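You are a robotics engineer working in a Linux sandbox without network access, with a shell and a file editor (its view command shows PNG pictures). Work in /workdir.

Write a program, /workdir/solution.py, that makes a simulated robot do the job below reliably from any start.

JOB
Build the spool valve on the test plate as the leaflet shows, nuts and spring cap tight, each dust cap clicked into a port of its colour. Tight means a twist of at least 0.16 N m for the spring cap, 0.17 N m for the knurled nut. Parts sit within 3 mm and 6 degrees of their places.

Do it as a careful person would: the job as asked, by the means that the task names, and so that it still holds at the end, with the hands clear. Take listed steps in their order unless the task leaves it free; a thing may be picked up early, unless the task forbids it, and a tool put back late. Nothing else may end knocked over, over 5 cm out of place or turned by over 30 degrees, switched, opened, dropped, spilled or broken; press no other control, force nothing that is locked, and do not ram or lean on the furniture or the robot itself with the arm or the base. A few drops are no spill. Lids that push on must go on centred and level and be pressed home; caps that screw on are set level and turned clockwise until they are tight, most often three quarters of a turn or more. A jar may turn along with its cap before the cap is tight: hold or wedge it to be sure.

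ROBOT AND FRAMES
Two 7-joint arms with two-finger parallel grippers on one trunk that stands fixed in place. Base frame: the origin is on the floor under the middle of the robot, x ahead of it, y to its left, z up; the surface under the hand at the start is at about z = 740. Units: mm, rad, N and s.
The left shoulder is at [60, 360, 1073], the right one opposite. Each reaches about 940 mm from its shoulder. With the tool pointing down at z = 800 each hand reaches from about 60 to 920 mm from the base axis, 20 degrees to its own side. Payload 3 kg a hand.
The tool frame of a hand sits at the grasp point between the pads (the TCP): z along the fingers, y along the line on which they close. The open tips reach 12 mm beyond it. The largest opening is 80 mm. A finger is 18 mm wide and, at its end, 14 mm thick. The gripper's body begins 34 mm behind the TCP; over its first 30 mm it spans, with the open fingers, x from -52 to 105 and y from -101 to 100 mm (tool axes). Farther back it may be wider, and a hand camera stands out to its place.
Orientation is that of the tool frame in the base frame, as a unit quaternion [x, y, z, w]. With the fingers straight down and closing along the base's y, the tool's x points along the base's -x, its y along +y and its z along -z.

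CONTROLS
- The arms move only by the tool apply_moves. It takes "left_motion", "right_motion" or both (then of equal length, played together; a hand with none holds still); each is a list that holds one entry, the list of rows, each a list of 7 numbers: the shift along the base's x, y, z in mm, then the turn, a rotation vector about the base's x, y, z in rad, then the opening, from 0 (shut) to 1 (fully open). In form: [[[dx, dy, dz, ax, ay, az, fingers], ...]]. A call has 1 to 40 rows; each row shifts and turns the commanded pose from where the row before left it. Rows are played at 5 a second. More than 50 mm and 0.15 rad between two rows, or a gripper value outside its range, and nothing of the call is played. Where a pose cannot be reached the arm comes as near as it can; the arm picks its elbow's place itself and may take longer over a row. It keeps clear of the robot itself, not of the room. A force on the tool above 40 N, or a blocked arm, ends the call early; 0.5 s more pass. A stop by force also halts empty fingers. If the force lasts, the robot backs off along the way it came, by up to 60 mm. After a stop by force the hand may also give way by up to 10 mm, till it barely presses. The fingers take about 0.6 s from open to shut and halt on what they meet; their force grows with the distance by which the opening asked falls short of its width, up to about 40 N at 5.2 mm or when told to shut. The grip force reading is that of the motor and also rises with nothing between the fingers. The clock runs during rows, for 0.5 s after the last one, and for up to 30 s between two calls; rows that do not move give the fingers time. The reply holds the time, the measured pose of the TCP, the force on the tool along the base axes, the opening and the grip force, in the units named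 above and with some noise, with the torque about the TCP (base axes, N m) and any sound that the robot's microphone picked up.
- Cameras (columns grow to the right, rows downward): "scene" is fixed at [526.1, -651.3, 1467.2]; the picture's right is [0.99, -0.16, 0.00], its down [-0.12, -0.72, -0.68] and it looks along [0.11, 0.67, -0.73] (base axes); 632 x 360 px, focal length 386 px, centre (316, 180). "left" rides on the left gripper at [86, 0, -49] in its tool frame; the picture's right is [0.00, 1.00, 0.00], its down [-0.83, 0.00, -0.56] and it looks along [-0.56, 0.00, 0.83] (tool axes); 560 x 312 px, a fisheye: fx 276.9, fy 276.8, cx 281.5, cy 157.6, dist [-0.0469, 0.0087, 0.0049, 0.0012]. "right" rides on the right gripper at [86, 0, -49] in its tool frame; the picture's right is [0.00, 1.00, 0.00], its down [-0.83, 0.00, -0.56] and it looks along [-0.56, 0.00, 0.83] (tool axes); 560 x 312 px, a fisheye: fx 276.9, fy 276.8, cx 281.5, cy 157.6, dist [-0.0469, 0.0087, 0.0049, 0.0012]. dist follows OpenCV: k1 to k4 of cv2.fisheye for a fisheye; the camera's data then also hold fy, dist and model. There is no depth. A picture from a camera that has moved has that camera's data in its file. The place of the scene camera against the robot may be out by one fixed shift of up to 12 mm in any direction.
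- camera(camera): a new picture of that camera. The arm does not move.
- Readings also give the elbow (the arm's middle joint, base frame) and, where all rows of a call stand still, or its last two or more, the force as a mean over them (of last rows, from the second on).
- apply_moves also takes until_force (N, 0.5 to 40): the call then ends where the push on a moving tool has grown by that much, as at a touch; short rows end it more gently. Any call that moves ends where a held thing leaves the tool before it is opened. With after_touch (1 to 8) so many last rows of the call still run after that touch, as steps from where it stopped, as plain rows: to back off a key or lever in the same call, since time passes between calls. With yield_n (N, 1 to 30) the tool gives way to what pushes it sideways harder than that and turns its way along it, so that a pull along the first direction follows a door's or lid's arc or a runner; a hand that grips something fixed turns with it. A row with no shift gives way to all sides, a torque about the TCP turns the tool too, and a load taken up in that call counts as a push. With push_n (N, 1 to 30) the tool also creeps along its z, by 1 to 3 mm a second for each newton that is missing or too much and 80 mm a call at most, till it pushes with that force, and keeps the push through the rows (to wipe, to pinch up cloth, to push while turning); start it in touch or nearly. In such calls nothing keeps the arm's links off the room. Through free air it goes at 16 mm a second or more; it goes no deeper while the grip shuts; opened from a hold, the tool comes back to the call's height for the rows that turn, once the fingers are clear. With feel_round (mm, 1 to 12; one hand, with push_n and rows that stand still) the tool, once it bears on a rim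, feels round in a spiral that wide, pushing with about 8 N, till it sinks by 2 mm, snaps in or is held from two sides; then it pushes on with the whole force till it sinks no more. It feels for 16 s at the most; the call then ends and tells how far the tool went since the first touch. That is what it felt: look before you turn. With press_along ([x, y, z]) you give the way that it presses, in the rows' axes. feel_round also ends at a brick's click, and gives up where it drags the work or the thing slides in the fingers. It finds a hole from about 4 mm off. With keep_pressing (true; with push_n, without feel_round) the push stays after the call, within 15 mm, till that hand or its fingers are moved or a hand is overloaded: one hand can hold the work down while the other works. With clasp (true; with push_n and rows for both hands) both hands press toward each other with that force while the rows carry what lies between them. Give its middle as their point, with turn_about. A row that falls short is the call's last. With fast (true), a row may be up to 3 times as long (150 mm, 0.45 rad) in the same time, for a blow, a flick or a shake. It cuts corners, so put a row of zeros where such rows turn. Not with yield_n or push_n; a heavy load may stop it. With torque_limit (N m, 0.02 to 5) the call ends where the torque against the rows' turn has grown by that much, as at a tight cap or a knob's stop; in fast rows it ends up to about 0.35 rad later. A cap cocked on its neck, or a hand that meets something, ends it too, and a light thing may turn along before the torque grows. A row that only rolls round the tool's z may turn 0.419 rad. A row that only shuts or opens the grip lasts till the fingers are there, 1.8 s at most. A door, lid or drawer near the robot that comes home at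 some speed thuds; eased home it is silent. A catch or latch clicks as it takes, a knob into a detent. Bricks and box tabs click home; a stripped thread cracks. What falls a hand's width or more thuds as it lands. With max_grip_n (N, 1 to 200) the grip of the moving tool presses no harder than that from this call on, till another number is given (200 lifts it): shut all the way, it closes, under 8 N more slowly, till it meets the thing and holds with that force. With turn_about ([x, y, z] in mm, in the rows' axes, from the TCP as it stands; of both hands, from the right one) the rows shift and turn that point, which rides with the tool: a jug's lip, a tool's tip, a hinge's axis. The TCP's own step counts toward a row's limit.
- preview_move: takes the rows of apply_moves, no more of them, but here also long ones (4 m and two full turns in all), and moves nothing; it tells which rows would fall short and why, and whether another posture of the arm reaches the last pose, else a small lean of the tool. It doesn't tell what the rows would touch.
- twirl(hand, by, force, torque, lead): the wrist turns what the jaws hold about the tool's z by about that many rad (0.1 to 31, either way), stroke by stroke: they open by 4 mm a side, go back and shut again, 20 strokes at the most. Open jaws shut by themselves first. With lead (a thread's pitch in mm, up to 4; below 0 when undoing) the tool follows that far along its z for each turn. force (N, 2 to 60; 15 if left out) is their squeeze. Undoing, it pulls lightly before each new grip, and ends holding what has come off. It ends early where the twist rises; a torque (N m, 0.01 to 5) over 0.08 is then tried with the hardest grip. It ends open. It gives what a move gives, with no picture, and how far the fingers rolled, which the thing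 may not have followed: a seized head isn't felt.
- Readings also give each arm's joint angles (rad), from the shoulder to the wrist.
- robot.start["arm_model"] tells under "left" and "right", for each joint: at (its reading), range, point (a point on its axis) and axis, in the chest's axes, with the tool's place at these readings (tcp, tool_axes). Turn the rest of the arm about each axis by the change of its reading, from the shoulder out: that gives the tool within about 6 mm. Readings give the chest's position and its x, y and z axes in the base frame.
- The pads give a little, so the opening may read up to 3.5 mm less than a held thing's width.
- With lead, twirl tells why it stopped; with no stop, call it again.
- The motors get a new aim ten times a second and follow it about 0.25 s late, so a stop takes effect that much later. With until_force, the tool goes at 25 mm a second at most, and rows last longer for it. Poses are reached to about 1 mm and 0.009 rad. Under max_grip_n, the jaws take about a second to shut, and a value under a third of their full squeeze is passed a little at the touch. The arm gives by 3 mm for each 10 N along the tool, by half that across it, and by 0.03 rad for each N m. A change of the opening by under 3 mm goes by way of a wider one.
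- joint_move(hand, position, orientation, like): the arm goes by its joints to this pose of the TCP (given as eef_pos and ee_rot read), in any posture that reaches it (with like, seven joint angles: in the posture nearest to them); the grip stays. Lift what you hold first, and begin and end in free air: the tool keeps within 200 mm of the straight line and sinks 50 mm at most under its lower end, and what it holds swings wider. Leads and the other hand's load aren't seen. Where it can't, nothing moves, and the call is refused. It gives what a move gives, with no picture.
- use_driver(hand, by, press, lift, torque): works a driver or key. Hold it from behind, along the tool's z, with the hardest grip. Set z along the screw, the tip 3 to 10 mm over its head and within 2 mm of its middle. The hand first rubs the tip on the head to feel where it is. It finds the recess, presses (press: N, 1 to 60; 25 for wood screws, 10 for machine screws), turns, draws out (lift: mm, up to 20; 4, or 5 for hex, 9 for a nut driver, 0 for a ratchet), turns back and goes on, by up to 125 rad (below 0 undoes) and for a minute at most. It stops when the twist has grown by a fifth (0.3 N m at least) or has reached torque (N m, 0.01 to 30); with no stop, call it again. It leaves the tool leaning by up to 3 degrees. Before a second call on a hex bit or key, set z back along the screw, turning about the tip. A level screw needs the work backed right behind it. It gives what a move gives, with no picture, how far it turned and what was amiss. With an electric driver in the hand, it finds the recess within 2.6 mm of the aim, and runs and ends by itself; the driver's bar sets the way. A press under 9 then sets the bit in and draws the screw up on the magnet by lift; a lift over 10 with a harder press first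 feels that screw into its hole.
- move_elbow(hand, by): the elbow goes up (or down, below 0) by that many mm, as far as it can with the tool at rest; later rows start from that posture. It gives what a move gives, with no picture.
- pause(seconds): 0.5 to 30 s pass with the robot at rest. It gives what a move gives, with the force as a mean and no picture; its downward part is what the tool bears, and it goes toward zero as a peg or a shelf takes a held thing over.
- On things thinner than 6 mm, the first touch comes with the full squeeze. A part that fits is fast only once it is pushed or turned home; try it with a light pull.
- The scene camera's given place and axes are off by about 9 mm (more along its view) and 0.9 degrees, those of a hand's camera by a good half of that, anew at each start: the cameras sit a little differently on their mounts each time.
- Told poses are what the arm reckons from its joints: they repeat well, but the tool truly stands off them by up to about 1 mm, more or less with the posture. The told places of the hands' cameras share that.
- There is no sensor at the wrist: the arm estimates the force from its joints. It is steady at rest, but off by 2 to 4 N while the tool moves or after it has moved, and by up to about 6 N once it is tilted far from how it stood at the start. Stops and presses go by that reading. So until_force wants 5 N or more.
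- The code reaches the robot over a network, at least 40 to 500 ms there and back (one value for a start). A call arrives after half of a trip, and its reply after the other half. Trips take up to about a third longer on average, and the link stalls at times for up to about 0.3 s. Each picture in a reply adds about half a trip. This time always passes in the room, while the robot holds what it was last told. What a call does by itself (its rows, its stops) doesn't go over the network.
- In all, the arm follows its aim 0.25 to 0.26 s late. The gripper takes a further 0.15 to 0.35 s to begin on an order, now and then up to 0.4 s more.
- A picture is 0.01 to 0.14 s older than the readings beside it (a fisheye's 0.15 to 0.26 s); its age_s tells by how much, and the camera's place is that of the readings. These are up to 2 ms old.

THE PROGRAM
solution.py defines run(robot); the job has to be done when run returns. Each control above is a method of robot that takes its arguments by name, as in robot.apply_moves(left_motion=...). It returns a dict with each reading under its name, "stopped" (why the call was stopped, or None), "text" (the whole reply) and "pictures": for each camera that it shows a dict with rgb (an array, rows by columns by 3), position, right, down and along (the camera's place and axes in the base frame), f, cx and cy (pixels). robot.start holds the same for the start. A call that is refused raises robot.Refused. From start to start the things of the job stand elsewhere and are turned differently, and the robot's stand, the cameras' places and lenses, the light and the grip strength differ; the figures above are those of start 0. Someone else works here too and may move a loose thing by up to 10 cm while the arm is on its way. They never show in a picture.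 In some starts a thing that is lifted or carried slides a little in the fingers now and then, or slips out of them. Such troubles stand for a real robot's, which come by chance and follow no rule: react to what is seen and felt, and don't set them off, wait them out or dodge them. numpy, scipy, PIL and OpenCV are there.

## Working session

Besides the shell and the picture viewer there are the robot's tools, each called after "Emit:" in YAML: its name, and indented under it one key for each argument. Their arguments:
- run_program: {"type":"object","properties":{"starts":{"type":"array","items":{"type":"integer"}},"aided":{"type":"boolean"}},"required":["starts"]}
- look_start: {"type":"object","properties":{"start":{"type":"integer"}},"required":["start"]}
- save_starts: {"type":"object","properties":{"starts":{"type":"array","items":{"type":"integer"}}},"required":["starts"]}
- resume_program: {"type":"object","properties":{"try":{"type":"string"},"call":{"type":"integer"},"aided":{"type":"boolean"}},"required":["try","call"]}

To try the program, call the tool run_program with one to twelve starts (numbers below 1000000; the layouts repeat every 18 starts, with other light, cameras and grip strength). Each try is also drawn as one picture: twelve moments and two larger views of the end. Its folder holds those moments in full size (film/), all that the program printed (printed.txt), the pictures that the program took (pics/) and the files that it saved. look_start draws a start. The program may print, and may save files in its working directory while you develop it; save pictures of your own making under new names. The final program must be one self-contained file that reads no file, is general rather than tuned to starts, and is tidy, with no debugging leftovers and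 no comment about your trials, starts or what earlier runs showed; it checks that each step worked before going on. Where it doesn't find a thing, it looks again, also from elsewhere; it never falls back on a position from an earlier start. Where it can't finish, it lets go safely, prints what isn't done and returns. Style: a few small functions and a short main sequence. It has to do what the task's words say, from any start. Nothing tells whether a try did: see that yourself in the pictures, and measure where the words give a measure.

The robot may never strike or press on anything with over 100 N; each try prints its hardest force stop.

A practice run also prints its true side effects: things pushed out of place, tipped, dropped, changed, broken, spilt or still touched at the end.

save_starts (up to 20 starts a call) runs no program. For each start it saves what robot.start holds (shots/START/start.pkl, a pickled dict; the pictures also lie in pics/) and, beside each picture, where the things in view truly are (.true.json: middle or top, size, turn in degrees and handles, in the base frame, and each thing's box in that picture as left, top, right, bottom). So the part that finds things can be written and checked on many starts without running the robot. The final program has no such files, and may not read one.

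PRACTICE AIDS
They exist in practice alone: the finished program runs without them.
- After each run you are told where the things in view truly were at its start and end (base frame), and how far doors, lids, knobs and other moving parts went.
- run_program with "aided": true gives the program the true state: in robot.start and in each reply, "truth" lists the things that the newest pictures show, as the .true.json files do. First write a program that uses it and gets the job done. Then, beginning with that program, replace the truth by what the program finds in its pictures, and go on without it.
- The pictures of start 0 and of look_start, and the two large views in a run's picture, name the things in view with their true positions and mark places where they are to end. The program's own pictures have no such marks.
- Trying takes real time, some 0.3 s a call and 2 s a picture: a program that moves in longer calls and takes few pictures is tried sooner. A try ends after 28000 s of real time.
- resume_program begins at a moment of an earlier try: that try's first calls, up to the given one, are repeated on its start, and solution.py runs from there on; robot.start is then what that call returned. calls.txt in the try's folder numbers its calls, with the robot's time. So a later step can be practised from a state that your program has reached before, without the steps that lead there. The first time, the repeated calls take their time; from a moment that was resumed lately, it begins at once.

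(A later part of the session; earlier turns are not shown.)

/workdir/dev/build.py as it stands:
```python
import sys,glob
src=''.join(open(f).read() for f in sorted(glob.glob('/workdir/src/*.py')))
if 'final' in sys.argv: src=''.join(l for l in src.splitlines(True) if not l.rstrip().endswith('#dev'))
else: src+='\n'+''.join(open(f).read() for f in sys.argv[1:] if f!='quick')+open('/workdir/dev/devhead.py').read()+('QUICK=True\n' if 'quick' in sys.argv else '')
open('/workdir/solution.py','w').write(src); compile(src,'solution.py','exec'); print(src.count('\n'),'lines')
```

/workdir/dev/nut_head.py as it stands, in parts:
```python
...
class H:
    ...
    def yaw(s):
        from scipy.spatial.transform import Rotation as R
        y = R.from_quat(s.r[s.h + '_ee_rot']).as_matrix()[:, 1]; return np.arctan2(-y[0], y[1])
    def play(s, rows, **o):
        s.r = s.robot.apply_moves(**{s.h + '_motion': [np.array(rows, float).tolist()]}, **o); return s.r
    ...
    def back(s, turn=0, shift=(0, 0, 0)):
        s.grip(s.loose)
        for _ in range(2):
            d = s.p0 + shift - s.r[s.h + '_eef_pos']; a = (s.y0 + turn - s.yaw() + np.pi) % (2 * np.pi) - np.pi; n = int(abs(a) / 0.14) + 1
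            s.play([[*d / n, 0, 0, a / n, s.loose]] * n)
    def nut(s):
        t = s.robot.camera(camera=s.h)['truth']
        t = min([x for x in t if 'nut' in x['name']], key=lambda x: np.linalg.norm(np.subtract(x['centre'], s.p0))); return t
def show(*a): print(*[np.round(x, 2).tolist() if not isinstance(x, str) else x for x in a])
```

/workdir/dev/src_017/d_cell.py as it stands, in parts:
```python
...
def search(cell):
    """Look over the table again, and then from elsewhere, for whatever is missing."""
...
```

```bash
cd /workdir; ls runs/031_start200 runs/031_start200/pics | head -120 | tr '\n' ' '; echo; sed -n 120,260p runs/031_start200/calls.txt | tr '\n' ';' | cut -c1-4000
```

```text
runs/031_start200: calls.txt film film.png pics printed.txt solution.py  runs/031_start200/pics: 000_left.json 000_left.png 000_right.json 000_right.png 000_scene.json 000_scene.png 006_left.json 006_left.png 008_right.json 008_right.png 012_left.json 012_left.png 014_right.json 014_right.png 018_left.json 018_left.png 020_right.json 020_right.png 024_left.json 024_left.png 026_right.json 026_right.png 030_left.json 030_left.png 032_right.json 032_right.png 043_left.json 043_left.png 050_left.json 050_left.png 056_left.json 056_left.png 062_left.json 062_left.png 068_left.json 068_left.png 077_right.json 077_right.png 084_right.json 084_right.png 090_right.json 090_right.png 096_right.json 096_right.png 102_right.json 102_right.png 112_left.json 112_left.png 121_left.json 121_left.png 140_left.json 140_left.png 146_left.json 146_left.png 151_left.json 151_left.png 157_left.json 157_left.png 169_left.json 169_left.png 172_right.json 172_right.png 175_left.json 175_left.png 177_right.json 177_right.png 180_left.json 180_left.png 182_right.json 182_right.png 186_left.json 186_left.png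 188_right.json 188_right.png 191_left.json 191_left.png 193_right.json 193_right.png 203_left.json 203_left.png 208_left.json 208_left.png 214_left.json 214_left.png 220_left.json 220_left.png 225_left.json 225_left.png 231_left.json 231_left.png 238_left.json 238_left.png 246_left.json 246_left.png 256_left.json 256_left.png 326_left.json 326_left.png 334_left.json 334_left.png 344_left.json 344_left.png 355_left.json 355_left.png 361_left.json 361_left.png 369_left.json 369_left.png 374_left.json 374_left.png 435_left.json 
120 241.6 s camera;121 243.4 s apply_moves;122 246.8 s joint_move;123 248.6 s apply_moves;124 249.9 s pause;125 250.2 s camera;126 252.1 s apply_moves;127 255.4 s joint_move;128 257.3 s apply_moves;129 258.6 s pause;130 258.9 s camera;131 260.9 s apply_moves;132 264.6 s joint_move;133 266.4 s apply_moves;134 268.0 s apply_moves;135 270.9 s joint_move;136 272.3 s apply_moves;137 273.8 s apply_moves;138 274.8 s apply_moves;139 277.8 s apply_moves;140 279.1 s pause;141 279.4 s camera;142 280.9 s pause;143 281.2 s camera;144 284.1 s apply_moves;145 285.5 s pause;146 285.9 s camera;147 287.4 s pause;148 287.7 s camera;149 290.7 s apply_moves;150 292.0 s pause;151 292.3 s camera;152 293.8 s pause;153 294.1 s camera;154 297.0 s apply_moves;155 298.4 s pause;156 298.7 s camera;157 300.2 s pause;158 300.5 s camera;159 304.2 s apply_moves;160 305.6 s pause;161 305.9 s camera;162 307.4 s pause;163 307.7 s camera;164 310.8 s joint_move;165 312.9 s apply_moves;166 316.5 s joint_move;167 318.0 s apply_moves;168 351.0 s joint_move;169 352.9 s apply_moves;170 354.3 s pause;171 354.6 s camera;172 356.6 s apply_moves;173 359.9 s joint_move;174 361.9 s apply_moves;175 363.2 s pause;176 363.7 s camera;177 365.5 s apply_moves;178 368.9 s joint_move;179 370.8 s apply_moves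;180 372.2 s pause;181 372.5 s camera;182 397.4 s apply_moves;183 403.2 s joint_move;184 405.0 s apply_moves;185 406.3 s pause;186 406.6 s camera;187 408.8 s apply_moves;188 412.0 s joint_move;189 413.9 s apply_moves;190 415.2 s pause;191 415.5 s camera;192 417.5 s apply_moves;193 420.7 s joint_move;194 422.5 s apply_moves;195 423.9 s pause;196 424.1 s camera;197 447.8 s apply_moves;198 449.8 s apply_moves;199 453.6 s joint_move;200 455.4 s apply_moves;201 456.7 s pause;202 457.0 s camera;203 458.3 s apply_moves;204 459.4 s apply_moves;205 460.4 s apply_moves;206 461.4 s apply_moves;207 462.4 s apply_moves;208 465.2 s apply_moves;209 466.5 s pause;210 466.8 s camera;211 468.1 s apply_moves;212 469.2 s apply_moves;213 470.2 s apply_moves;214 471.2 s apply_moves;215 473.1 s apply_moves;216 474.7 s apply_moves;217 480.3 s apply_moves;218 481.6 s pause;219 482.0 s camera;220 483.3 s apply_moves;221 484.4 s apply_moves;222 485.5 s apply_moves;223 486.7 s apply_moves;224 488.1 s apply_moves;225 489.6 s apply_moves;226 498.7 s apply_moves;227 499.9 s apply_moves;228 501.0 s apply_moves;229 502.1 s apply_moves;230 503.3 s apply_moves;231 504.7 s apply_moves;232 506.2 s apply_moves;233 509.4 s apply_moves;234 510.4 s apply_moves;235 511.5 s apply_moves;236 512.5 s apply_moves;237 513.8 s apply_moves;238 515.2 s apply_moves;239 516.7 s apply_moves;240 519.9 s apply_moves;241 520.9 s apply_moves;242 521.9 s apply_moves;243 523.0 s apply_moves;244 524.3 s apply_moves;245 525.7 s apply_moves;246 527.3 s apply_moves;247 530.3 s apply_moves;248 531.3 s apply_moves;249 532.3 s apply_moves;250 533.3 s apply_moves;251 534.5 s apply_moves;252 535.9 s apply_moves;253 537.4 s apply_moves;254 540.0 s apply_moves;255 541.4 s apply_moves;256 543.0 s apply_moves;257 546.1 s apply_moves;258 547.1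 s apply_moves;259 548.2 s apply_moves;260 549.2 s apply_moves;
```

View /workdir/runs/031_start200/film.png

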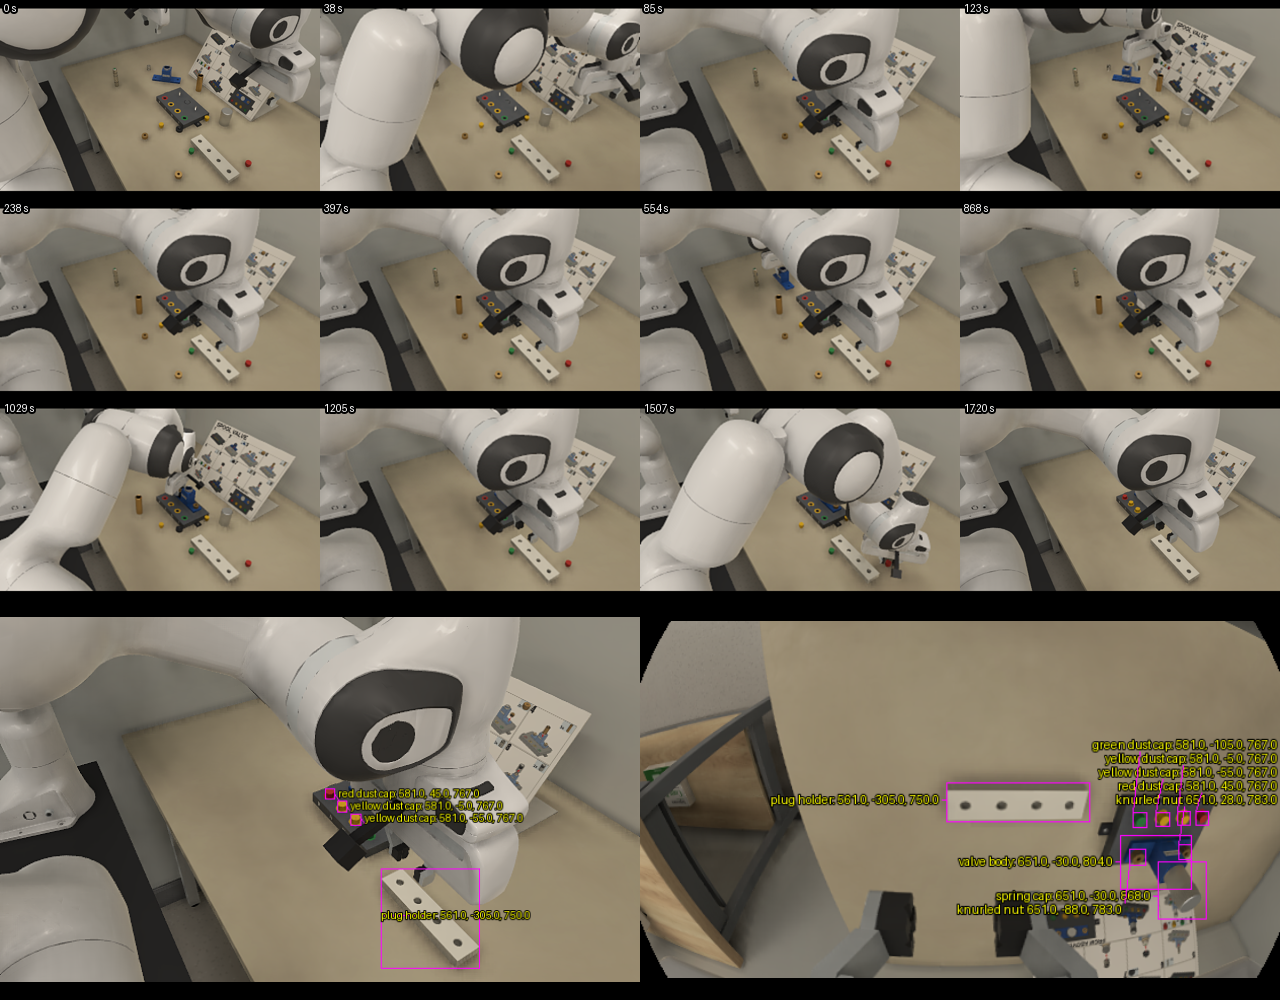

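```bash
cd /workdir && python3 dev/build.py
```

```text
1537 lines
```

Emit:
run_program:
  starts: [200,202]
  aided: true

```text
start 200: the program ran to its end; ended at 1917 s after 842 calls; force stops 0; side effects: none; picture: runs/032_start200/film.png
truly, at the start (base frame, mm): valve body middle [685.0, 189.0, 779.0], turned -43.0 degrees; bronze sleeve middle [770.0, 35.0, 784.0], turned 6.0 degrees; passed spool middle [444.0, 274.0, 790.0], turned -114.0 degrees; spring seat middle [538.0, -131.0, 750.0], turned -31.0 degrees; coil spring middle [654.0, 320.0, 753.0], turned -125.0 degrees; spring cap middle [721.0, -195.0, 775.0], turned -6.0 degrees; knurled nut middle [401.0, -94.0, 748.0], turned 42.0 degrees; knurled nut middle [414.0, -299.0, 748.0], turned 71.0 degrees; red dust cap middle [643.0, -391.0, 751.0], turned -15.0 degrees; yellow dust cap middle [667.0, -146.0, 751.0], turned -139.0 degrees; yellow dust cap middle [483.0, -82.0, 751.0], turned -87.0 degrees; green dust cap middle [508.0, -247.0, 751.0], turned 140.0 degrees; plug holder middle [561.0, -305.0, 750.0], turned -90.0 degrees; leaflet middle [911.0, -37.0, 873.0], turned -89.0 degrees
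truly, at the end (base frame, mm): valve body middle [651.0, -30.0, 804.0], turned -90.0 degrees; bronze sleeve middle [651.0, -30.0, 809.0], turned -7.0 degrees; spring seat middle [651.0, -29.0, 868.0], turned 29.0 degrees; coil spring middle [652.0, -29.0, 883.0], turned -148.0 degrees; spring cap middle [651.0, -30.0, 868.0], turned 12.0 degrees; knurled nut middle [651.0, -88.0, 783.0], turned 27.0 degrees; knurled nut middle [651.0, 28.0, 783.0], turned 97.0 degrees; red dust cap middle [581.0, 45.0, 767.0], turned 31.0 degrees; yellow dust cap middle [581.0, -55.0, 767.0], turned -171.0 degrees; yellow dust cap middle [581.0, -5.0, 767.0], turned -43.0 degrees; green dust cap middle [581.0, -105.0, 767.0], turned -144.0 degrees; plug holder middle [561.0, -305.0, 750.0], turned -90.0 degrees
Mishap: the fingers did not shut on the nut.
Mishap: the spool does not go in.
Mishap: the spool is not where it was.
The valve is built.

start 202: the program ran to its end; ended at 1455 s after 690 calls; force stops 0; side effects: none; picture: runs/032_start202/film.png
truly, at the start (base frame, mm): valve body middle [822.0, -30.0, 779.0], turned -83.0 degrees; bronze sleeve middle [654.0, 164.0, 784.0], turned -4.0 degrees; passed spool middle [725.0, 168.0, 790.0], turned -115.0 degrees; spring seat middle [812.0, 257.0, 750.0], turned 38.0 degrees; coil spring middle [567.0, 21.0, 753.0], turned -30.0 degrees; spring cap middle [805.0, -389.0, 775.0], turned -128.0 degrees; knurled nut middle [514.0, -335.0, 748.0], turned -87.0 degrees; knurled nut middle [577.0, -90.0, 748.0], turned -33.0 degrees; red dust cap middle [760.0, -123.0, 751.0], turned 176.0 degrees; yellow dust cap middle [587.0, 80.0, 751.0], turned 110.0 degrees; yellow dust cap middle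 [674.0, -274.0, 751.0], turned -179.0 degrees; green dust cap middle [823.0, -284.0, 751.0], turned -149.0 degrees; plug holder middle [611.0, -305.0, 750.0], turned -90.0 degrees
truly, at the end (base frame, mm): valve body middle [701.0, -30.0, 804.0], turned -90.0 degrees; spring cap middle [701.0, -30.0, 868.0], turned -96.0 degrees; knurled nut middle [701.0, 28.0, 783.0], turned -22.0 degrees; knurled nut middle [701.0, -88.0, 783.0], turned -136.0 degrees; red dust cap middle [631.0, 45.0, 767.0], turned -86.0 degrees; yellow dust cap middle [631.0, -55.0, 767.0], turned 20.0 degrees; yellow dust cap middle [631.0, -5.0, 767.0], turned -67.0 degrees; green dust cap middle [631.0, -105.0, 767.0], turned -126.0 degrees; plug holder middle [611.0, -305.0, 750.0], turned -90.0 degrees
Mishap: the fingers did not shut on the nut.
Mishap: the cap does not go in.
The valve is built.
```

```bash
cd /workdir && cat runs/031_start200/pics/256_left.json; echo; python3 - <<'EOF'
import glob,json,cv2,numpy as np
ims=[]
for n in ('203_left','214_left','231_left','238_left','246_left','256_left','326_left','334_left','344_left'):
    im=cv2.imread(f'/workdir/runs/031_start200/pics/{n}.png'); cv2.putText(im,n,(5,20),0,.6,(255,0,255),2); ims.append(im)
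cv2.imwrite('/workdir/dev/m.png',np.vstack([np.hstack(ims[i:i+3]) for i in (0,3,6)]))
EOF
sed -n 260,300p runs/031_start200/calls.txt | tr '\n' ';'; grep -B3 -A12 "TROUBLE the cap does" runs/032_start202/log.txt | cut -c1-250;  grep -B14 -A22 "TROUBLE the spool does" runs/032_start200/log.txt | grep -v joint_move| cut -c1-250
```

```text
{"position": [653.0, 56.0, 910.7], "right": [1.0, 0.0003, 0.0049], "down": [-0.0024, -0.8307, 0.5567], "along": [0.0043, -0.5567, -0.8307], "f": 276.9, "cx": 281.5, "cy": 157.6, "fy": 276.8, "dist": [-0.0469, 0.0087, 0.0049, 0.0012], "model": "fisheye", "age_s": 0.2}
260 549.2 s apply_moves;261 550.6 s apply_moves;262 552.0 s apply_moves;263 553.6 s apply_moves;264 556.8 s apply_moves;265 557.8 s apply_moves;266 558.8 s apply_moves;267 559.8 s apply_moves;268 561.3 s apply_moves;269 562.7 s apply_moves;270 564.2 s apply_moves;271 567.1 s apply_moves;272 568.1 s apply_moves;273 569.1 s apply_moves;274 570.2 s apply_moves;275 571.6 s apply_moves;276 573.1 s apply_moves;277 574.4 s pause;278 575.7 s apply_moves;279 576.9 s apply_moves;280 592.0 s apply_moves;281 593.6 s apply_moves;282 595.0 s joint_move;283 596.8 s apply_moves;284 598.1 s pause;285 598.4 s camera;286 599.8 s apply_moves;287 600.8 s apply_moves;288 601.8 s apply_moves;289 602.8 s apply_moves;290 603.9 s apply_moves;291 606.7 s apply_moves;292 608.0 s pause;293 608.3 s camera;294 609.6 s apply_moves;295 610.7 s apply_moves;296 611.7 s apply_moves;297 612.8 s apply_moves;298 614.8 s apply_moves;299 616.1 s apply_moves;300 622.5 s apply_moves;1071s/866/146 #509   >  {'until_force': 15} r [701.9 -26.7 909.3] F [2.0, -0.4, 0.6] T -0.12 w 42.20 ['stopped in row 6 (right hand): FORCE']
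1071s/866/146 #509 foot 9.07
1077s/873/146 #510   >  {'push_n': 8, 'feel_round': 3, 'press_along': [0, 0, -1]} r [701.9 -26.7 909.3] F [1.4, 0.4, 0.9] T -0.14 w 42.20 ['the right tool went since the first touch: [0.0, 0.0, 0.0]', 'stopped in row 3 (right hand): it sank and bears
1077s/873/146 #510 TROUBLE the cap does not go in
1080s/880/146 #515   >  {'until_force': 15} r [702.1 -26.8 918.3] F [0.4, -0.7, -1.1] T -0.19 w 42.20 []
1082s/882/146 #516   >  {'until_force': 15} r [702.  -26.8 926.8] F [0.3, 0.5, -1.3] T -0.14 w 42.20 []
1093s/894/149 #520   >  {'until_force': 6} r [492.4 -31.2 810.4] F [1.3, 0.3, 0.6] T -0.10 w 42.20 ['stopped in row 4 (right hand): FORCE']
1098s/910/163 #524 STEP cap [491.35 -30.74 739.7 ] up True right y82 p0 > y75 p0 at [701.35 -30.6  833.2 ] cost 0.8
1115s/917/163 #527   > joint_move {'hand': 'right', 'position': [491.3461793252013, -30.73972704955728, 990.0], 'orientation': [-0.6593458151000688, 0.7518398074789774, 4.0373287099675095e-17, 4.6036910685034595e-17], 'like': [0.6519790296621324, 0.0
1118s/919/163 #530    sighting cap [ 1.8  -4.16  0.  ] edges 0.28 colour 0.79
1118s/919/163 #530 [70] above cap [493.15 -34.9  738.89] yaw 0.0 tilt 0.0 err [ 1.15 -0.9  -2.11] tilt 0 yaw -90.0
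1122s/923/163 #534 [71] close cap [492.78 -35.16 739.28] yaw 0.0 tilt 0.0 err [ 0.78 -1.16 -1.72] tilt 0 yaw -90.0
1127s/925/163 #539 shut [ 0.44 -0.7  62.02] 43.5 40.7
1128s/926/163 #540   >  {'until_force': 15} r [492.8 -35.7 810.3] F [0.9, -0.7, -1.1] T -0.10 w 43.50 []
1136s/935/165 #543 [72] hold cap [701.77 -30.97 909.59] yaw -7.5 tilt 0.6 err [ 0.52 -1.73 -1.41] tilt 1 yaw -98.0 slide -0.00 held [ 0.44 -0.76 62.02] edges 0.44 colour 0.45
1136s/935/165 #543 mark body [ 0.23 -0.67  0.  ] 0.00 0.51
988s/721/128 #415 [57] hold spool [653.71 -29.15 867.86] yaw 173.3 tilt 0.4 err [  3.77 -15.79   6.36] tilt 11 yaw -127.0 slide -0.00 held [ -0.22   0.5  100.24] edges 0.23 colour 0.34
988s/721/128 #415 mark body [ 0.14 -0.33  0.  ] 0.00 0.46
992s/724/128 #418   >  {'until_force': 8} l [652.9 -31.8 950.9] F [-0.9, -0.7, 0.3] T -0.12 w 21.30 ['stopped in row 8 (left hand): FORCE']
992s/724/128 #418 foot 85.39
1011s/744/128 #419   >  {'push_n': 8, 'feel_round': 3, 'press_along': [0, 0, -1]} l [654.5 -30.2 938.8] F [-1.0, 0.4, -0.7] T -0.01 w 21.30 ['the left tool went since the first touch: [1.9, 1.4, -12.2]', 'stopped in row 3 (left hand): it sank and bea
1012s/746/128 #420   >  {'until_force': 8} l [654.7 -30.7 938.6] F [0.1, -1.2, -0.4] T -0.13 w 21.30 ['stopped in row 4 (left hand): FORCE']
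1012s/746/128 #420 foot 73.09
1027s/763/128 #421   >  {'push_n': 8, 'feel_round': 3, 'press_along': [0, 0, -1]} l [655.5 -30.2 904.5] F [-0.5, 0.3, -0.8] T -0.10 w 21.70 ['the left tool went since the first touch: [0.2, 1.3, -33.9]', 'stopped in row 3 (left hand): it sank and bea
1031s/768/128 #422   >  {'until_force': 15} l [655.8 -31.3 888.7] F [-2.0, -0.9, -1.5] T -0.07 w 21.70 ['stopped in row 14 (left hand): FORCE']
1031s/768/128 #422 foot 23.25
1042s/782/128 #423   >  {'push_n': 8, 'feel_round': 3, 'press_along': [0, 0, -1]} l [657.7 -27.3 876.2] F [-0.1, -1.0, 2.3] T -0.04 w 21.70 ['the left tool went since the first touch: [2.1, 3.5, -12.4]', 'stopped in row 3 (left hand): it sank and bea
1044s/784/128 #424   >  {'until_force': 15} l [658.2 -27.5 876.3] F [-1.2, -0.7, 2.3] T -0.02 w 21.70 ['stopped in row 6 (left hand): FORCE']
1044s/784/128 #424 foot 11.19
1050s/792/128 #425   >  {'push_n': 8, 'feel_round': 3, 'press_along': [0, 0, -1]} l [663.6 -18.1 865.6] F [-0.6, -2.0, 1.1] T -0.03 w 21.70 ['the left tool went since the first touch: [5.2, 9.6, -10.5]', 'stopped in row 3 (left hand): it sank and bea
1050s/792/128 #425 TROUBLE the spool does not go in
1055s/800/128 #430   >  {'until_force': 15} l [663.6 -18.  874. ] F [-0.6, 0.4, -3.6] T -0.07 w 21.70 []
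1057s/803/129 #431   >  {'until_force': 15} l [663.9 -18.2 883.4] F [-1.5, -1.0, -3.2] T -0.07 w 21.70 []
1072s/817/131 #437   >  {'until_force': 6} l [440.4  29.4 839.6] F [-1.3, 0.1, 0.3] T 0.09 w 21.70 ['stopped in row 10 (left hand): FORCE']
1077s/835/145 #441 STEP spool [441.99  30.26 740.29] up True left y-82 p0 > y-75 p0 at [652.09 -29.4  765.29] cost 1.5
1099s/845/146 #447    sighting spool [3.25 2.08 0.  ] edges 0.27 colour 0.35
1126s/861/146 #462    sighting spool [2.03 1.11 0.  ] edges 0.15 colour 0.16
1134s/864/146 #465 TROUBLE the spool is not where it was
1188s/903/148 #503 [75] found red [ 643.81 -390.11  740.  ] yaw 126.5 tilt 0.0 err [0.81 0.89 0.  ] tilt 0 yaw -15.0 1.13 True False
1188s/904/149 #503 [75] found green [ 509.1  -245.98  740.  ] yaw 43.5 tilt 0.0 err [1.1  1.02 0.  ] tilt 0 yaw 140.0 1.08 True False
1188s/906/151 #503 [75] found yellow [ 667.43 -144.89  740.  ] yaw 28.7 tilt 0.0 err [0.43 1.11 0.  ] tilt 0 yaw -139.0 1.04 True False
1188s/908/152 #503 [75] found yellow [484.22 -81.14 740.  ] yaw -20.6 tilt 0.0 err [1.22 0.86 0.  ] tilt 0 yaw -87.0 1.02 True False
1188s/913/157 #503 [75] found cap [ 721.98 -194.1   740.  ] yaw 146.0 tilt 0.0 err [ 0.98  0.9  -1.  ] tilt 0 yaw -6.0 0.74 True False
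1188s/919/163 #503 [75] found spool [437.02  73.85 751.  ] yaw -91.1 tilt 90.0 err [-3.96  0.36  0.  ] tilt 90 yaw -180.0 0.44 False True
1188s/921/165 #503 [75] found seat [ 538.82 -130.36  740.  ] yaw 95.8 tilt 0.0 err [ 0.82  0.64 -0.75] tilt 0 yaw -31.0 0.96 True False
```

View /workdir/dev/m.png

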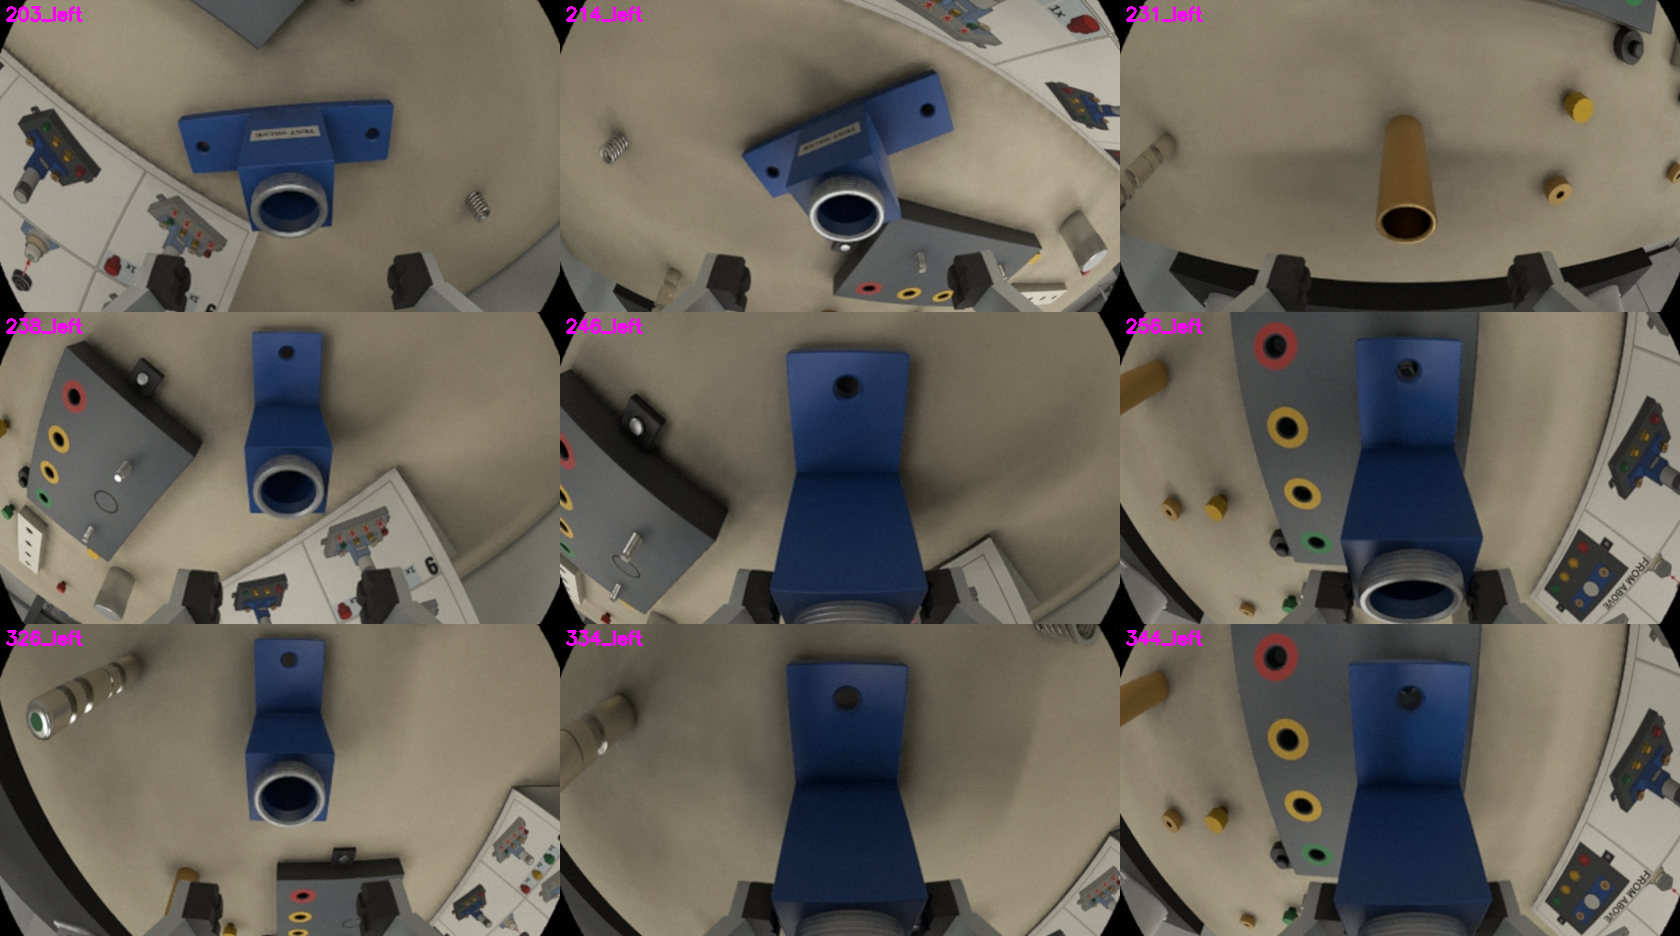

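```bash
cd /workdir && awk 'NR>=150 && NR<=470 {printf "%s:%s%s ", $1, substr($4,1,1), ($2-p>4? sprintf("(%.0f)",$2-p):""); p=$2}' runs/031_start202/calls.txt; echo; ls runs/031_start202/pics | grep png | tr '\n' ' '; cat dev/nut_head.py; grep -B14 "TROUBLE the cap does" runs/032_start202/log.txt | cut -c1-250
```

```text
150:a(236) 151:a 152:a 153:a 154:a(15) 155:a(15) 156:a 157:a 158:a(17) 159:a 160:a 161:a 162:a 163:a(17) 164:a 165:a 166:a 167:a(17) 168:a 169:a 170:a 171:a 172:a(15) 173:a 174:a 175:a(18) 176:a 177:a 178:a 179:a 180:a(17) 181:a 182:a(17) 183:a 184:a 185:a 186:a 187:a 188:a 189:p 190:c 191:a 192:j 193:a 194:a 195:j 196:a 197:p 198:c 199:a 200:a 201:p 202:c 203:a 204:a 205:a 206:a 207:a 208:a 209:a(10) 210:p 211:c 212:a 213:a 214:a(17) 215:a 216:a 217:a 218:p 219:a 220:a 221:a 222:a 223:a 224:a(10) 225:a 226:a 227:a 228:a 229:a(7) 230:a 231:a 232:a 233:a 234:a(7) 235:a 236:a 237:a 238:a 239:a 240:a 241:a 242:a 243:a(5) 244:a 245:a 246:a 247:a 248:a 249:a 250:a 251:a 252:a 253:a 254:a 255:a 256:a(13) 257:a 258:a 259:a 260:a 261:a 262:a 263:a 264:a 265:a 266:a 267:a 268:a(7) 269:a 270:a 271:a 272:a 273:a 274:a 275:a 276:a 277:a 278:a 279:a 280:a 281:a 282:a 283:a 284:a 285:a(6) 286:a 287:a 288:a 289:a(5) 290:a 291:a 292:a 293:a 294:a 295:a 296:a 297:a 298:a 299:a 300:a 301:a 302:a 303:a 304:a 305:a 306:a 307:a 308:a 309:a 310:a 311:a 312:a 313:a 314:a 315:a 316:a 317:a(10) 318:a 319:a 320:a 321:a 322:a 323:a 324:a 325:a 326:a 327:a 328:a 329:a 330:a 331:a 332:a 333:a 334:a 335:a(14) 336:a 337:a 338:a 339:a 340:a 341:a 342:a 343:j 344:a 345:a 346:a 347:a 348:p 349:c 350:p 351:c 352:a 353:p 354:c 355:p 356:c 357:a 358:p 359:c 360:p 361:c 362:a 363:p 364:c 365:p 366:c 367:a 368:p 369:c 370:p 371:c 372:j 373:a 374:j 375:a 376:j(27) 377:a 378:p 379:c 380:a 381:j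 382:a 383:p 384:c 385:a 386:j 387:a 388:p 389:c 390:a(24) 391:a 392:j(5) 393:a 394:p 395:c 396:a 397:a 398:a 399:a 400:a 401:a 402:p 403:c 404:a 405:a 406:a 407:a(6) 408:p 409:c 410:a 411:a 412:a 413:a 414:a 415:a 416:p 417:a 418:a 419:a 420:a 421:a 422:a(16) 423:a 424:a 425:a(16) 426:a 427:a 428:a 429:a 430:a(18) 431:a 432:a 433:a 434:a 435:a(16) 436:a 437:a 438:a 439:a 440:a(18) 441:a 442:a 443:a 444:a 445:a(15) 446:a 447:a 448:a 449:a 450:a(16) 451:a 452:a 453:a(16) 454:a 455:a 456:a(17) 457:a 458:a 459:a 460:a 461:a(17) 462:a 463:a 464:a(6) 465:a 466:a 467:a 468:a(15) 469:a 470:a 
000_left.png 000_right.png 000_scene.png 005_left.png 008_right.png 011_left.png 013_right.png 017_left.png 019_right.png 023_left.png 025_right.png 029_left.png 031_right.png 041_left.png 047_left.png 053_left.png 059_left.png 065_left.png 074_right.png 080_right.png 086_right.png 092_right.png 098_right.png 105_right.png 112_right.png 120_right.png 131_right.png 140_left.png 149_left.png 159_left.png 226_left.png 234_right.png 239_right.png 248_right.png 394_left.png 396_right.png 399_left.png 401_right.png 404_left.png 406_right.png 409_left.png 411_right.png 415_left.png 417_right.png 426_right.png 431_right.png 436_right.png 443_right.png 451_right.png 457_right.png 528_right.png 537_left.png 541_left.png 550_left.png 563_left.png 569_left.png 573_left.png 579_left.png 591_left.png 597_left.png 601_left.png 616_left.png 618_right.png 622_left.png 624_right.png 627_left.png 629_right.png 632_left.png 634_right.png 637_left.png 639_right.png 647_left.png 652_left.png 657_left.png 664_left.png 672_left.png 695_right.png 700_right.png 706_right.png 714_left.png 721_left.png 740_right.png 746_right.png 751_right.png 757_right.png 765_right.png 773_right.png 781_right.png 788_right.png 793_right.png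 800_right.png 813_right.png 819_right.png 824_right.png 830_right.png 841_right.png 847_right.png 851_right.png 858_right.png 870_right.png 876_right.png 882_right.png 888_right.png 897_right.png 905_left.png 913_left.png 923_left.png 932_left.png 940_right.png 948_right.png 953_right.png 965_right.png import numpy as np
class H:
    def __init__(s, robot):
        s.robot, s.r = robot, robot.start
        s.h = min(('left', 'right'), key=lambda h: s.r[h + '_eef_pos'][2]); s.loose = 33 / 80
        s.p0 = np.array(s.r[s.h + '_eef_pos']); s.y0 = s.yaw()
    def yaw(s):
        from scipy.spatial.transform import Rotation as R
        y = R.from_quat(s.r[s.h + '_ee_rot']).as_matrix()[:, 1]; return np.arctan2(-y[0], y[1])
    def play(s, rows, **o):
        s.r = s.robot.apply_moves(**{s.h + '_motion': [np.array(rows, float).tolist()]}, **o); return s.r
    def T(s): return s.r[s.h + '_torque'][2]
    def roll(s, a, n, w, **o): return s.play([[0, 0, 0, 0, 0, a, w]] * n, **o)
    def grip(s, w, F=200): s.play([[0] * 6 + [w]], max_grip_n=F)
    def back(s, turn=0, shift=(0, 0, 0)):
        s.grip(s.loose)
        for _ in range(2):
            d = s.p0 + shift - s.r[s.h + '_eef_pos']; a = (s.y0 + turn - s.yaw() + np.pi) % (2 * np.pi) - np.pi; n = int(abs(a) / 0.14) + 1
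            s.play([[*d / n, 0, 0, a / n, s.loose]] * n)
    def nut(s):
        t = s.robot.camera(camera=s.h)['truth']
        t = min([x for x in t if 'nut' in x['name']], key=lambda x: np.linalg.norm(np.subtract(x['centre'], s.p0))); return t
def show(*a): print(*[np.round(x, 2).tolist() if not isinstance(x, str) else x for x in a])
1035s/818/146 #500 [67] hold cap [699.65 -31.98 909.16] yaw 100.9 tilt 0.3 err [0.81 6.14 9.16] tilt 1 yaw -88.0 slide 0.01 held [ 0.18  0.84 62.04] edges 0.21 colour 0.16
1035s/818/146 #500 mark body [-0.1  -0.49  0.  ] 0.00 0.47
1040s/824/146 #503   >  {'until_force': 8} r [702.6 -30.5 941.6] F [1.1, 0.3, 1.2] T -0.21 w 42.20 ['stopped in row 15 (right hand): FORCE']
1040s/824/146 #503 foot 41.37
1047s/836/146 #504   >  {'push_n': 8, 'feel_round': 3, 'press_along': [0, 0, -1]} r [701.8 -29.4 913.6] F [1.1, -0.2, 2.1] T -0.22 w 42.20 ['the right tool went since the first touch: [-1.5, 0.9, -27.8]', 'stopped in row 3 (right hand): it sank and b
1048s/837/146 #505   >  {'until_force': 8} r [701.8 -29.4 913.6] F [1.5, 0.2, 1.1] T -0.22 w 42.20 ['stopped in row 4 (right hand): FORCE']
1048s/837/146 #505 foot 13.38
1062s/856/146 #506   >  {'push_n': 8, 'feel_round': 3, 'press_along': [0, 0, -1]} r [701.8 -26.8 909.4] F [3.6, 0.5, 0.1] T -0.27 w 42.20 ['the right tool went since the first touch: [0.3, 2.5, -4.3]', 'stopped in row 3 (right hand): it sank and bear
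1064s/858/146 #507   >  {'until_force': 15} r [701.9 -26.7 909.4] F [1.4, -0.5, 1.9] T -0.24 w 42.20 ['stopped in row 6 (right hand): FORCE']
1064s/858/146 #507 foot 9.17
1070s/864/146 #508   >  {'push_n': 8, 'feel_round': 3, 'press_along': [0, 0, -1]} r [701.9 -26.7 909.3] F [1.5, -0.2, 1.5] T -0.09 w 42.20 ['the right tool went since the first touch: [0.0, 0.0, 0.0]', 'stopped in row 3 (right hand): it sank and bear
1071s/866/146 #509   >  {'until_force': 15} r [701.9 -26.7 909.3] F [2.0, -0.4, 0.6] T -0.12 w 42.20 ['stopped in row 6 (right hand): FORCE']
1071s/866/146 #509 foot 9.07
1077s/873/146 #510   >  {'push_n': 8, 'feel_round': 3, 'press_along': [0, 0, -1]} r [701.9 -26.7 909.3] F [1.4, 0.4, 0.9] T -0.14 w 42.20 ['the right tool went since the first touch: [0.0, 0.0, 0.0]', 'stopped in row 3 (right hand): it sank and bears
1077s/873/146 #510 TROUBLE the cap does not go in
```

```bash
cd /workdir && cat dev/nut_head.py > solution.py && cat >> solution.py <<'EOF'
def run(robot):
    s = H(robot)
    def st(tag): show(tag, s.r[s.h+'_eef_pos'], np.degrees(s.yaw()), 'F', s.r[s.h+'_ft_force'], 'T', s.r[s.h+'_torque'], 'w', s.r[s.h+'_grip_width'], str(s.r['stopped'])[:90])
    st('start'); t = s.nut(); show('nut', t['centre'], t['yaw'], t['tilt']); show(s.r[s.h+'_joint angles'], s.r[s.h+'_elbow'])
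    a = np.radians(46); L = 33/80
    stroke = [[0] * 7] + [[0] * 5 + [-a / 2, 0]] * 2 + [[0] * 6 + [L]] + [[0] * 5 + [a / 2, L]] * 2
    for k in range(2):
        for row in stroke: s.play([row]); st(f'row {np.round(row[5:],2)}')
        t = s.nut(); show('nut', t['centre'], t['yaw'], t['tilt'])
    for k in range(5):
        s.back(); st('back'); s.play(stroke * 6); st('block'); t = s.nut(); show('nut', t['centre'], t['yaw'], t['tilt'])
EOF
grep -h " hold " runs/024_*/log.txt runs/030_*/log.txt runs/032_*/log.txt runs/023_*/log.txt | python3 -c "
import sys,re,numpy as np
for l in sys.stdin:
    m=re.search(r'hold (\w+) .* err \[([^\]]*)\] tilt (\d+) .* slide (\S+) held \[([^\]]*)\] edges (\S+) colour (\S+)',l)
    if not m: continue
    e=np.array(m[2].split(),float); ed,c=float(m[6]),float(m[7])
    print(m[1],ed,c,round(np.linalg.norm(e),1),m[3],m[4],e)
" > dev/holds.txt; wc -l dev/holds.txt; for k in body nut sleeve spool seat spring cap red yellow green; do echo $k $(grep "^$k " dev/holds.txt | awk '$4<3.2 && $5<3 {print $2, $3}' | python3 -c "
import sys,numpy as np; a=np.loadtxt(sys.stdin); print(len(a),'edges',np.percentile(a[:,0],[0,5,50]).round(2),'colour',np.percentile(a[:,1],[0,5,50]).round(2))"); done; awk '$4>=3.2 || $5>=3 || $6<-1.2' dev/holds.txt
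```

```text
367 dev/holds.txt
body 31 edges [0.35 0.36 0.5 ] colour [0.72 0.8 0.85]
nut 60 edges [0.31 0.43 0.62] colour [0.37 0.43 0.67]
sleeve 31 edges [0.55 0.55 0.59] colour [0.7 0.7 0.73]
spool 32 edges [0.41 0.44 0.49] colour [0.38 0.45 0.53]
seat 32 edges [0.47 0.48 0.53] colour [0.41 0.43 0.6 ]
spring 32 edges [0.39 0.43 0.5 ] colour [0.31 0.32 0.55]
cap 28 edges [0.4 0.41 0.45] colour [0.32 0.45 0.61]
red 28 edges [0.42 0.49 0.56] colour [0.27 0.32 0.53]
yellow 57 edges [0.39 0.48 0.58] colour [0.17 0.35 0.64]
green 28 edges [0.45 0.47 0.52] colour [0.21 0.34 0.5 ]
nut 0.65 0.56 1.1 0 -2.50 [-0.49 -1.03 -0.03]
nut 0.22 0.55 11.4 1 -4.00 [-2.05  9.85  5.34]
seat 0.62 0.62 0.8 0 -1.50 [ 0.4  -0.01 -0.68]
spool 0.48 0.62 1.3 0 -7.00 [-0.06 -1.07  0.69]
nut 0.66 0.43 1.4 0 -1.49 [ 0.8  -1.11 -0.46]
spool 0.45 0.45 3.2 1 0.00 [ 2.54 -1.44 -1.34]
nut 0.64 0.4 1.7 0 -3.00 [ 0.12 -1.32  1.04]
spring 0.48 0.52 0.8 1 -1.50 [-0.33 -0.45 -0.62]
spring 0.41 0.3 3.4 0 -1.00 [ 1.97 -2.71  0.67]
spool 0.52 0.47 0.4 0 -2.00 [ 0.03 -0.32  0.29]
spool 0.23 0.34 17.4 11 -0.00 [  3.77 -15.79   6.36]
cap 0.21 0.16 11.1 1 0.01 [0.81 6.14 9.16]
yellow 0.6 0.57 3.2 1 -2.00 [-1.14  0.9  -2.88]
spool 0.53 0.46 0.7 0 -1.50 [0.63 0.29 0.02]
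nut 0.61 0.79 3.2 0 -1.50 [ 0.49  2.85 -1.36]
spool 0.19 0.26 15.0 6 -0.01 [ 9.9  -8.87  6.88]
spring 0.5 0.57 0.8 2 -3.00 [-0.09 -0.74 -0.21]
spring 0.51 0.63 1.4 0 -11.50 [-0.9   0.95 -0.49]
```

Emit:
resume_program:
  try: "031_start202"
  call: 223
  aided: true

```text
start 202: the program ran to its end; ended at 516 s after 40 calls; force stops 5, the hardest at 40 N; side effects: none; picture: runs/033_start202/film.png
truly, at the start (base frame, mm): valve body middle [822.0, -30.0, 779.0], turned -83.0 degrees; bronze sleeve middle [654.0, 164.0, 784.0], turned -4.0 degrees; passed spool middle [725.0, 168.0, 790.0], turned -115.0 degrees; spring seat middle [812.0, 257.0, 750.0], turned 38.0 degrees; coil spring middle [567.0, 21.0, 753.0], turned -30.0 degrees; spring cap middle [805.0, -389.0, 775.0], turned -128.0 degrees; knurled nut middle [514.0, -335.0, 748.0], turned -87.0 degrees; knurled nut middle [577.0, -90.0, 748.0], turned -33.0 degrees; red dust cap middle [760.0, -123.0, 751.0], turned 176.0 degrees; yellow dust cap middle [587.0, 80.0, 751.0], turned 110.0 degrees; yellow dust cap middle [674.0, -274.0, 751.0], turned -179.0 degrees; green dust cap middle [823.0, -284.0, 751.0], turned -149.0 degrees; plug holder middle [611.0, -305.0, 750.0], turned -90.0 degrees
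truly, at the end (base frame, mm): valve body middle [701.0, -30.0, 804.0], turned -90.0 degrees; bronze sleeve middle [654.0, 164.0, 784.0], turned -4.0 degrees; passed spool middle [725.0, 168.0, 790.0], turned -115.0 degrees; spring seat middle [812.0, 257.0, 750.0], turned 38.0 degrees; coil spring middle [567.0, 21.0, 753.0], turned -30.0 degrees; spring cap middle [805.0, -389.0, 775.0], turned -128.0 degrees; knurled nut middle [717.0, 4.0, 783.0], turned -100.0 degrees; knurled nut middle [701.0, -88.0, 783.0], turned -132.0 degrees; red dust cap middle [760.0, -123.0, 751.0], turned 176.0 degrees; yellow dust cap middle [587.0, 80.0, 751.0], turned 110.0 degrees; yellow dust cap middle [674.0, -274.0, 751.0], turned -179.0 degrees; green dust cap middle [823.0, -284.0, 751.0], turned -149.0 degrees; leaflet middle [979.0, 43.0, 873.0], turned -87.0 degrees; plug holder middle [611.0, -305.0, 750.0], turned -90.0 degrees
4, 1.2] T [0.16, 0.1, -0.06] w 23.8 None
row [0.   0.41] [701.4, 26.8, 791.2] 67.32 F [1.1, -0.5, 1.9] T [0.23, 0.12, -0.02] w 32.8 None
row [0.4  0.41] [700.9, 27.5, 791.2] 90.4 F [1.4, -1.2, 0.0] T [0.36, 0.18, -0.08] w 32.8 None
row [0.4  0.41] [702.1, 26.8, 791.6] 113.67 F [1.6, -0.5, -0.6] T [0.22, 0.09, -0.1] w 32.8 None
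nut [707.0, 16.0, 786.0] -112.0 43
row [0 0] [701.0, 26.9, 791.9] 113.26 F [1.1, 1.8, 0.8] T [-0.11, 0.15, -0.18] w 20.8 None
row [-0.4  0. ] [701.4, 27.4, 791.9] 89.84 F [2.1, 0.3, 0.7] T [0.05, 0.18, 0.0] w 20.5 None
row [-0.4  0. ] [700.8, 27.3, 791.5] 90.41 F [-0.3, 0.6, 1.6] T [0.07, -0.01, 0.06] w 7.5 stopped in row 1 (right hand): the held thing left the tool; the commanded pose is now the
row [0.   0.41] [700.8, 27.3, 791.5] 90.33 F [0.3, 0.3, 1.2] T [0.1, 0.03, -0.03] w 33.5 None
row [0.4  0.41] [700.5, 27.9, 792.1] 113.67 F [1.5, 0.6, 0.9] T [-0.06, 0.15, -0.12] w 33.5 None
row [0.4  0.41] [694.6, 33.1, 791.5] 135.95 F [-11.7, 6.7, 3.9] T [-0.33, -0.29, -0.75] w 33.5 None
nut [704.0, 5.0, 783.0] -63.0 0
back [702.6, 24.2, 791.1] 112.59 F [2.1, -0.1, -0.2] T [0.04, 0.2, -0.03] w 33.5 None
block [701.1, 23.8, 791.4] 95.52 F [0.1, 1.6, 2.0] T [-0.03, -0.07, -0.09] w 13.2 stopped in row 10 (right hand): the force on the tool passed its limit at 40 N (the readin
nut [716.0, 5.0, 783.0] -98.0 0
back [701.5, 27.4, 791.2] 112.68 F [2.2, 0.9, 1.1] T [0.11, 0.21, -0.05] w 33.2 None
block [701.0, 26.6, 791.3] 104.22 F [2.4, 0.9, 0.0] T [-0.01, 0.29, 0.02] w 7.2 stopped in row 3 (right hand): the force on the tool passed its limit at 40 N (the reading
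nut [717.0, 4.0, 783.0] -100.0 0
back [702.3, 27.8, 791.2] 113.51 F [0.7, -0.3, -0.4] T [0.16, 0.07, -0.13] w 33.2 None
block [701.2, 26.9, 791.3] 110.37 F [-1.0, 0.9, 1.2] T [0.19, -0.08, -0.01] w 7.2 stopped in row 3 (right hand): the force on the tool passed its limit at 40 N (the reading
nut [717.0, 4.0, 783.0] -100.0 0
back [702.1, 26.8, 792.2] 112.85 F [1.9, 0.8, 0.8] T [0.08, 0.2, -0.09] w 33.2 None
block [701.3, 26.2, 792.2] 104.22 F [1.5, 0.9, 0.7] T [-0.04, 0.24, 0.1] w 7.2 stopped in row 3 (right hand): the force on the tool passed its limit at 40 N (the reading
nut [717.0, 4.0, 783.0] -100.0 0
back [702.4, 27.0, 792.2] 113.1 F [1.5, 0.0, -0.3] T [0.13, 0.15, -0.2] w 33.2 None
block [701.3, 25.5, 792.0] 100.23 F [0.7, 0.8, 0.7] T [0.07, -0.13, 0.07] w 7.2 stopped in row 3 (right hand): the force on the tool passed its limit at 40 N (the reading
nut [717.0, 4.0, 783.0] -100.0 0
```

```bash
cd /workdir && head -14 runs/033_start202/printed.txt; python3 - <<'EOF'
import glob,json,cv2,numpy as np
ims=[]
for n in ('234_right','239_right','248_right','426_right','431_right','436_right'):
    im=cv2.imread(f'/workdir/runs/031_start202/pics/{n}.png'); cv2.putText(im,n,(5,20),0,.6,(255,0,255),2); ims.append(im)
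cv2.imwrite('/workdir/dev/m.png',np.vstack([np.hstack(ims[i:i+3]) for i in (0,3)]))
EOF
grep -h -A8 "hold nut" runs/02[34]_*/log.txt | grep -B1 -A8 "edges 0.22" | cut -c1-250
```

```text
start [701.8, 27.0, 791.5] 113.16 F [1.3, 0.8, 1.2] T [0.12, 0.19, 0.0] w 33.0 None
nut [702.0, 18.0, 786.0] -55.0 40
[0.37, 1.02, 0.25, 1.24, -0.26, 0.92, -1.31] [343.0, -229.0, 1170.0]
row [0 0] [701.5, 26.9, 791.2] 113.16 F [1.1, 0.8, 0.8] T [0.14, 0.18, 0.0] w 23.8 None
row [-0.4  0. ] [701.6, 26.9, 791.2] 90.08 F [1.2, -1.3, 0.4] T [0.15, 0.15, -0.21] w 23.8 None
row [-0.4  0. ] [701.3, 26.8, 791.5] 67.16 F [0.8, -0.4, 1.2] T [0.16, 0.1, -0.06] w 23.8 None
row [0.   0.41] [701.4, 26.8, 791.2] 67.32 F [1.1, -0.5, 1.9] T [0.23, 0.12, -0.02] w 32.8 None
row [0.4  0.41] [700.9, 27.5, 791.2] 90.4 F [1.4, -1.2, 0.0] T [0.36, 0.18, -0.08] w 32.8 None
row [0.4  0.41] [702.1, 26.8, 791.6] 113.67 F [1.6, -0.5, -0.6] T [0.22, 0.09, -0.1] w 32.8 None
nut [707.0, 16.0, 786.0] -112.0 43
row [0 0] [701.0, 26.9, 791.9] 113.26 F [1.1, 1.8, 0.8] T [-0.11, 0.15, -0.18] w 20.8 None
row [-0.4  0. ] [701.4, 27.4, 791.9] 89.84 F [2.1, 0.3, 0.7] T [0.05, 0.18, 0.0] w 20.5 None
row [-0.4  0. ] [700.8, 27.3, 791.5] 90.41 F [-0.3, 0.6, 1.6] T [0.07, -0.01, 0.06] w 7.5 stopped in row 1 (right hand): the held thing left the tool; the commanded pose is now the
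row [0.   0.41] [700.8, 27.3, 791.5] 90.33 F [0.3, 0.3, 1.2] T [0.1, 0.03, -0.03] w 33.5 None
--
796s/1387/106 #412 [52] hold nut [749.91  10.84 796.34] yaw -15.5 tilt 0.3 err [-2.05  9.85  5.34] tilt 1 yaw 147.0 slide -4.00 held [-0.35  0.58 21.16] edges 0.22 colour 0.55
796s/1387/106 #412 mark plate [-0.21 -0.95  0.  ] -0.13 0.57
801s/1398/106 #417   >  {'until_force': 8} r [752.2 -22.6 808.7] F [0.3, 0.9, -0.1] T 0.08 w 23.20 ['stopped in row 6 (right hand): FORCE']
801s/1398/106 #417 foot 4.63
807s/1412/106 #418   >  {'push_n': 8, 'feel_round': 3, 'press_along': [0, 0, -1]} r [749.8 -16.9 803.6] F [-0.9, 1.1, 0.7] T 0.04 w 23.20 ['the right tool went since the first touch: [-1.9, 5.5, -5.3]', 'stopped in row 3 (right hand): it sank and bea
808s/1415/106 #419   >  {'until_force': 8} r [749.9 -16.7 803.4] F [-2.4, -0.2, 6.9] T -0.02 w 23.20 []
808s/1415/106 #419 foot -0.68
1008s/1691/106 #466   >  {'torque_limit': 0.2869} r [750.6 -21.4 793. ] F [2.2, -0.1, -2.1] T 0.14 w 24.00 []
1057s/1747/107 #481   >  {'torque_limit': 0.2869} r [751.3 -23.  792.7] F [0.8, -0.6, 0.5] T 0.04 w 24.20 []
```

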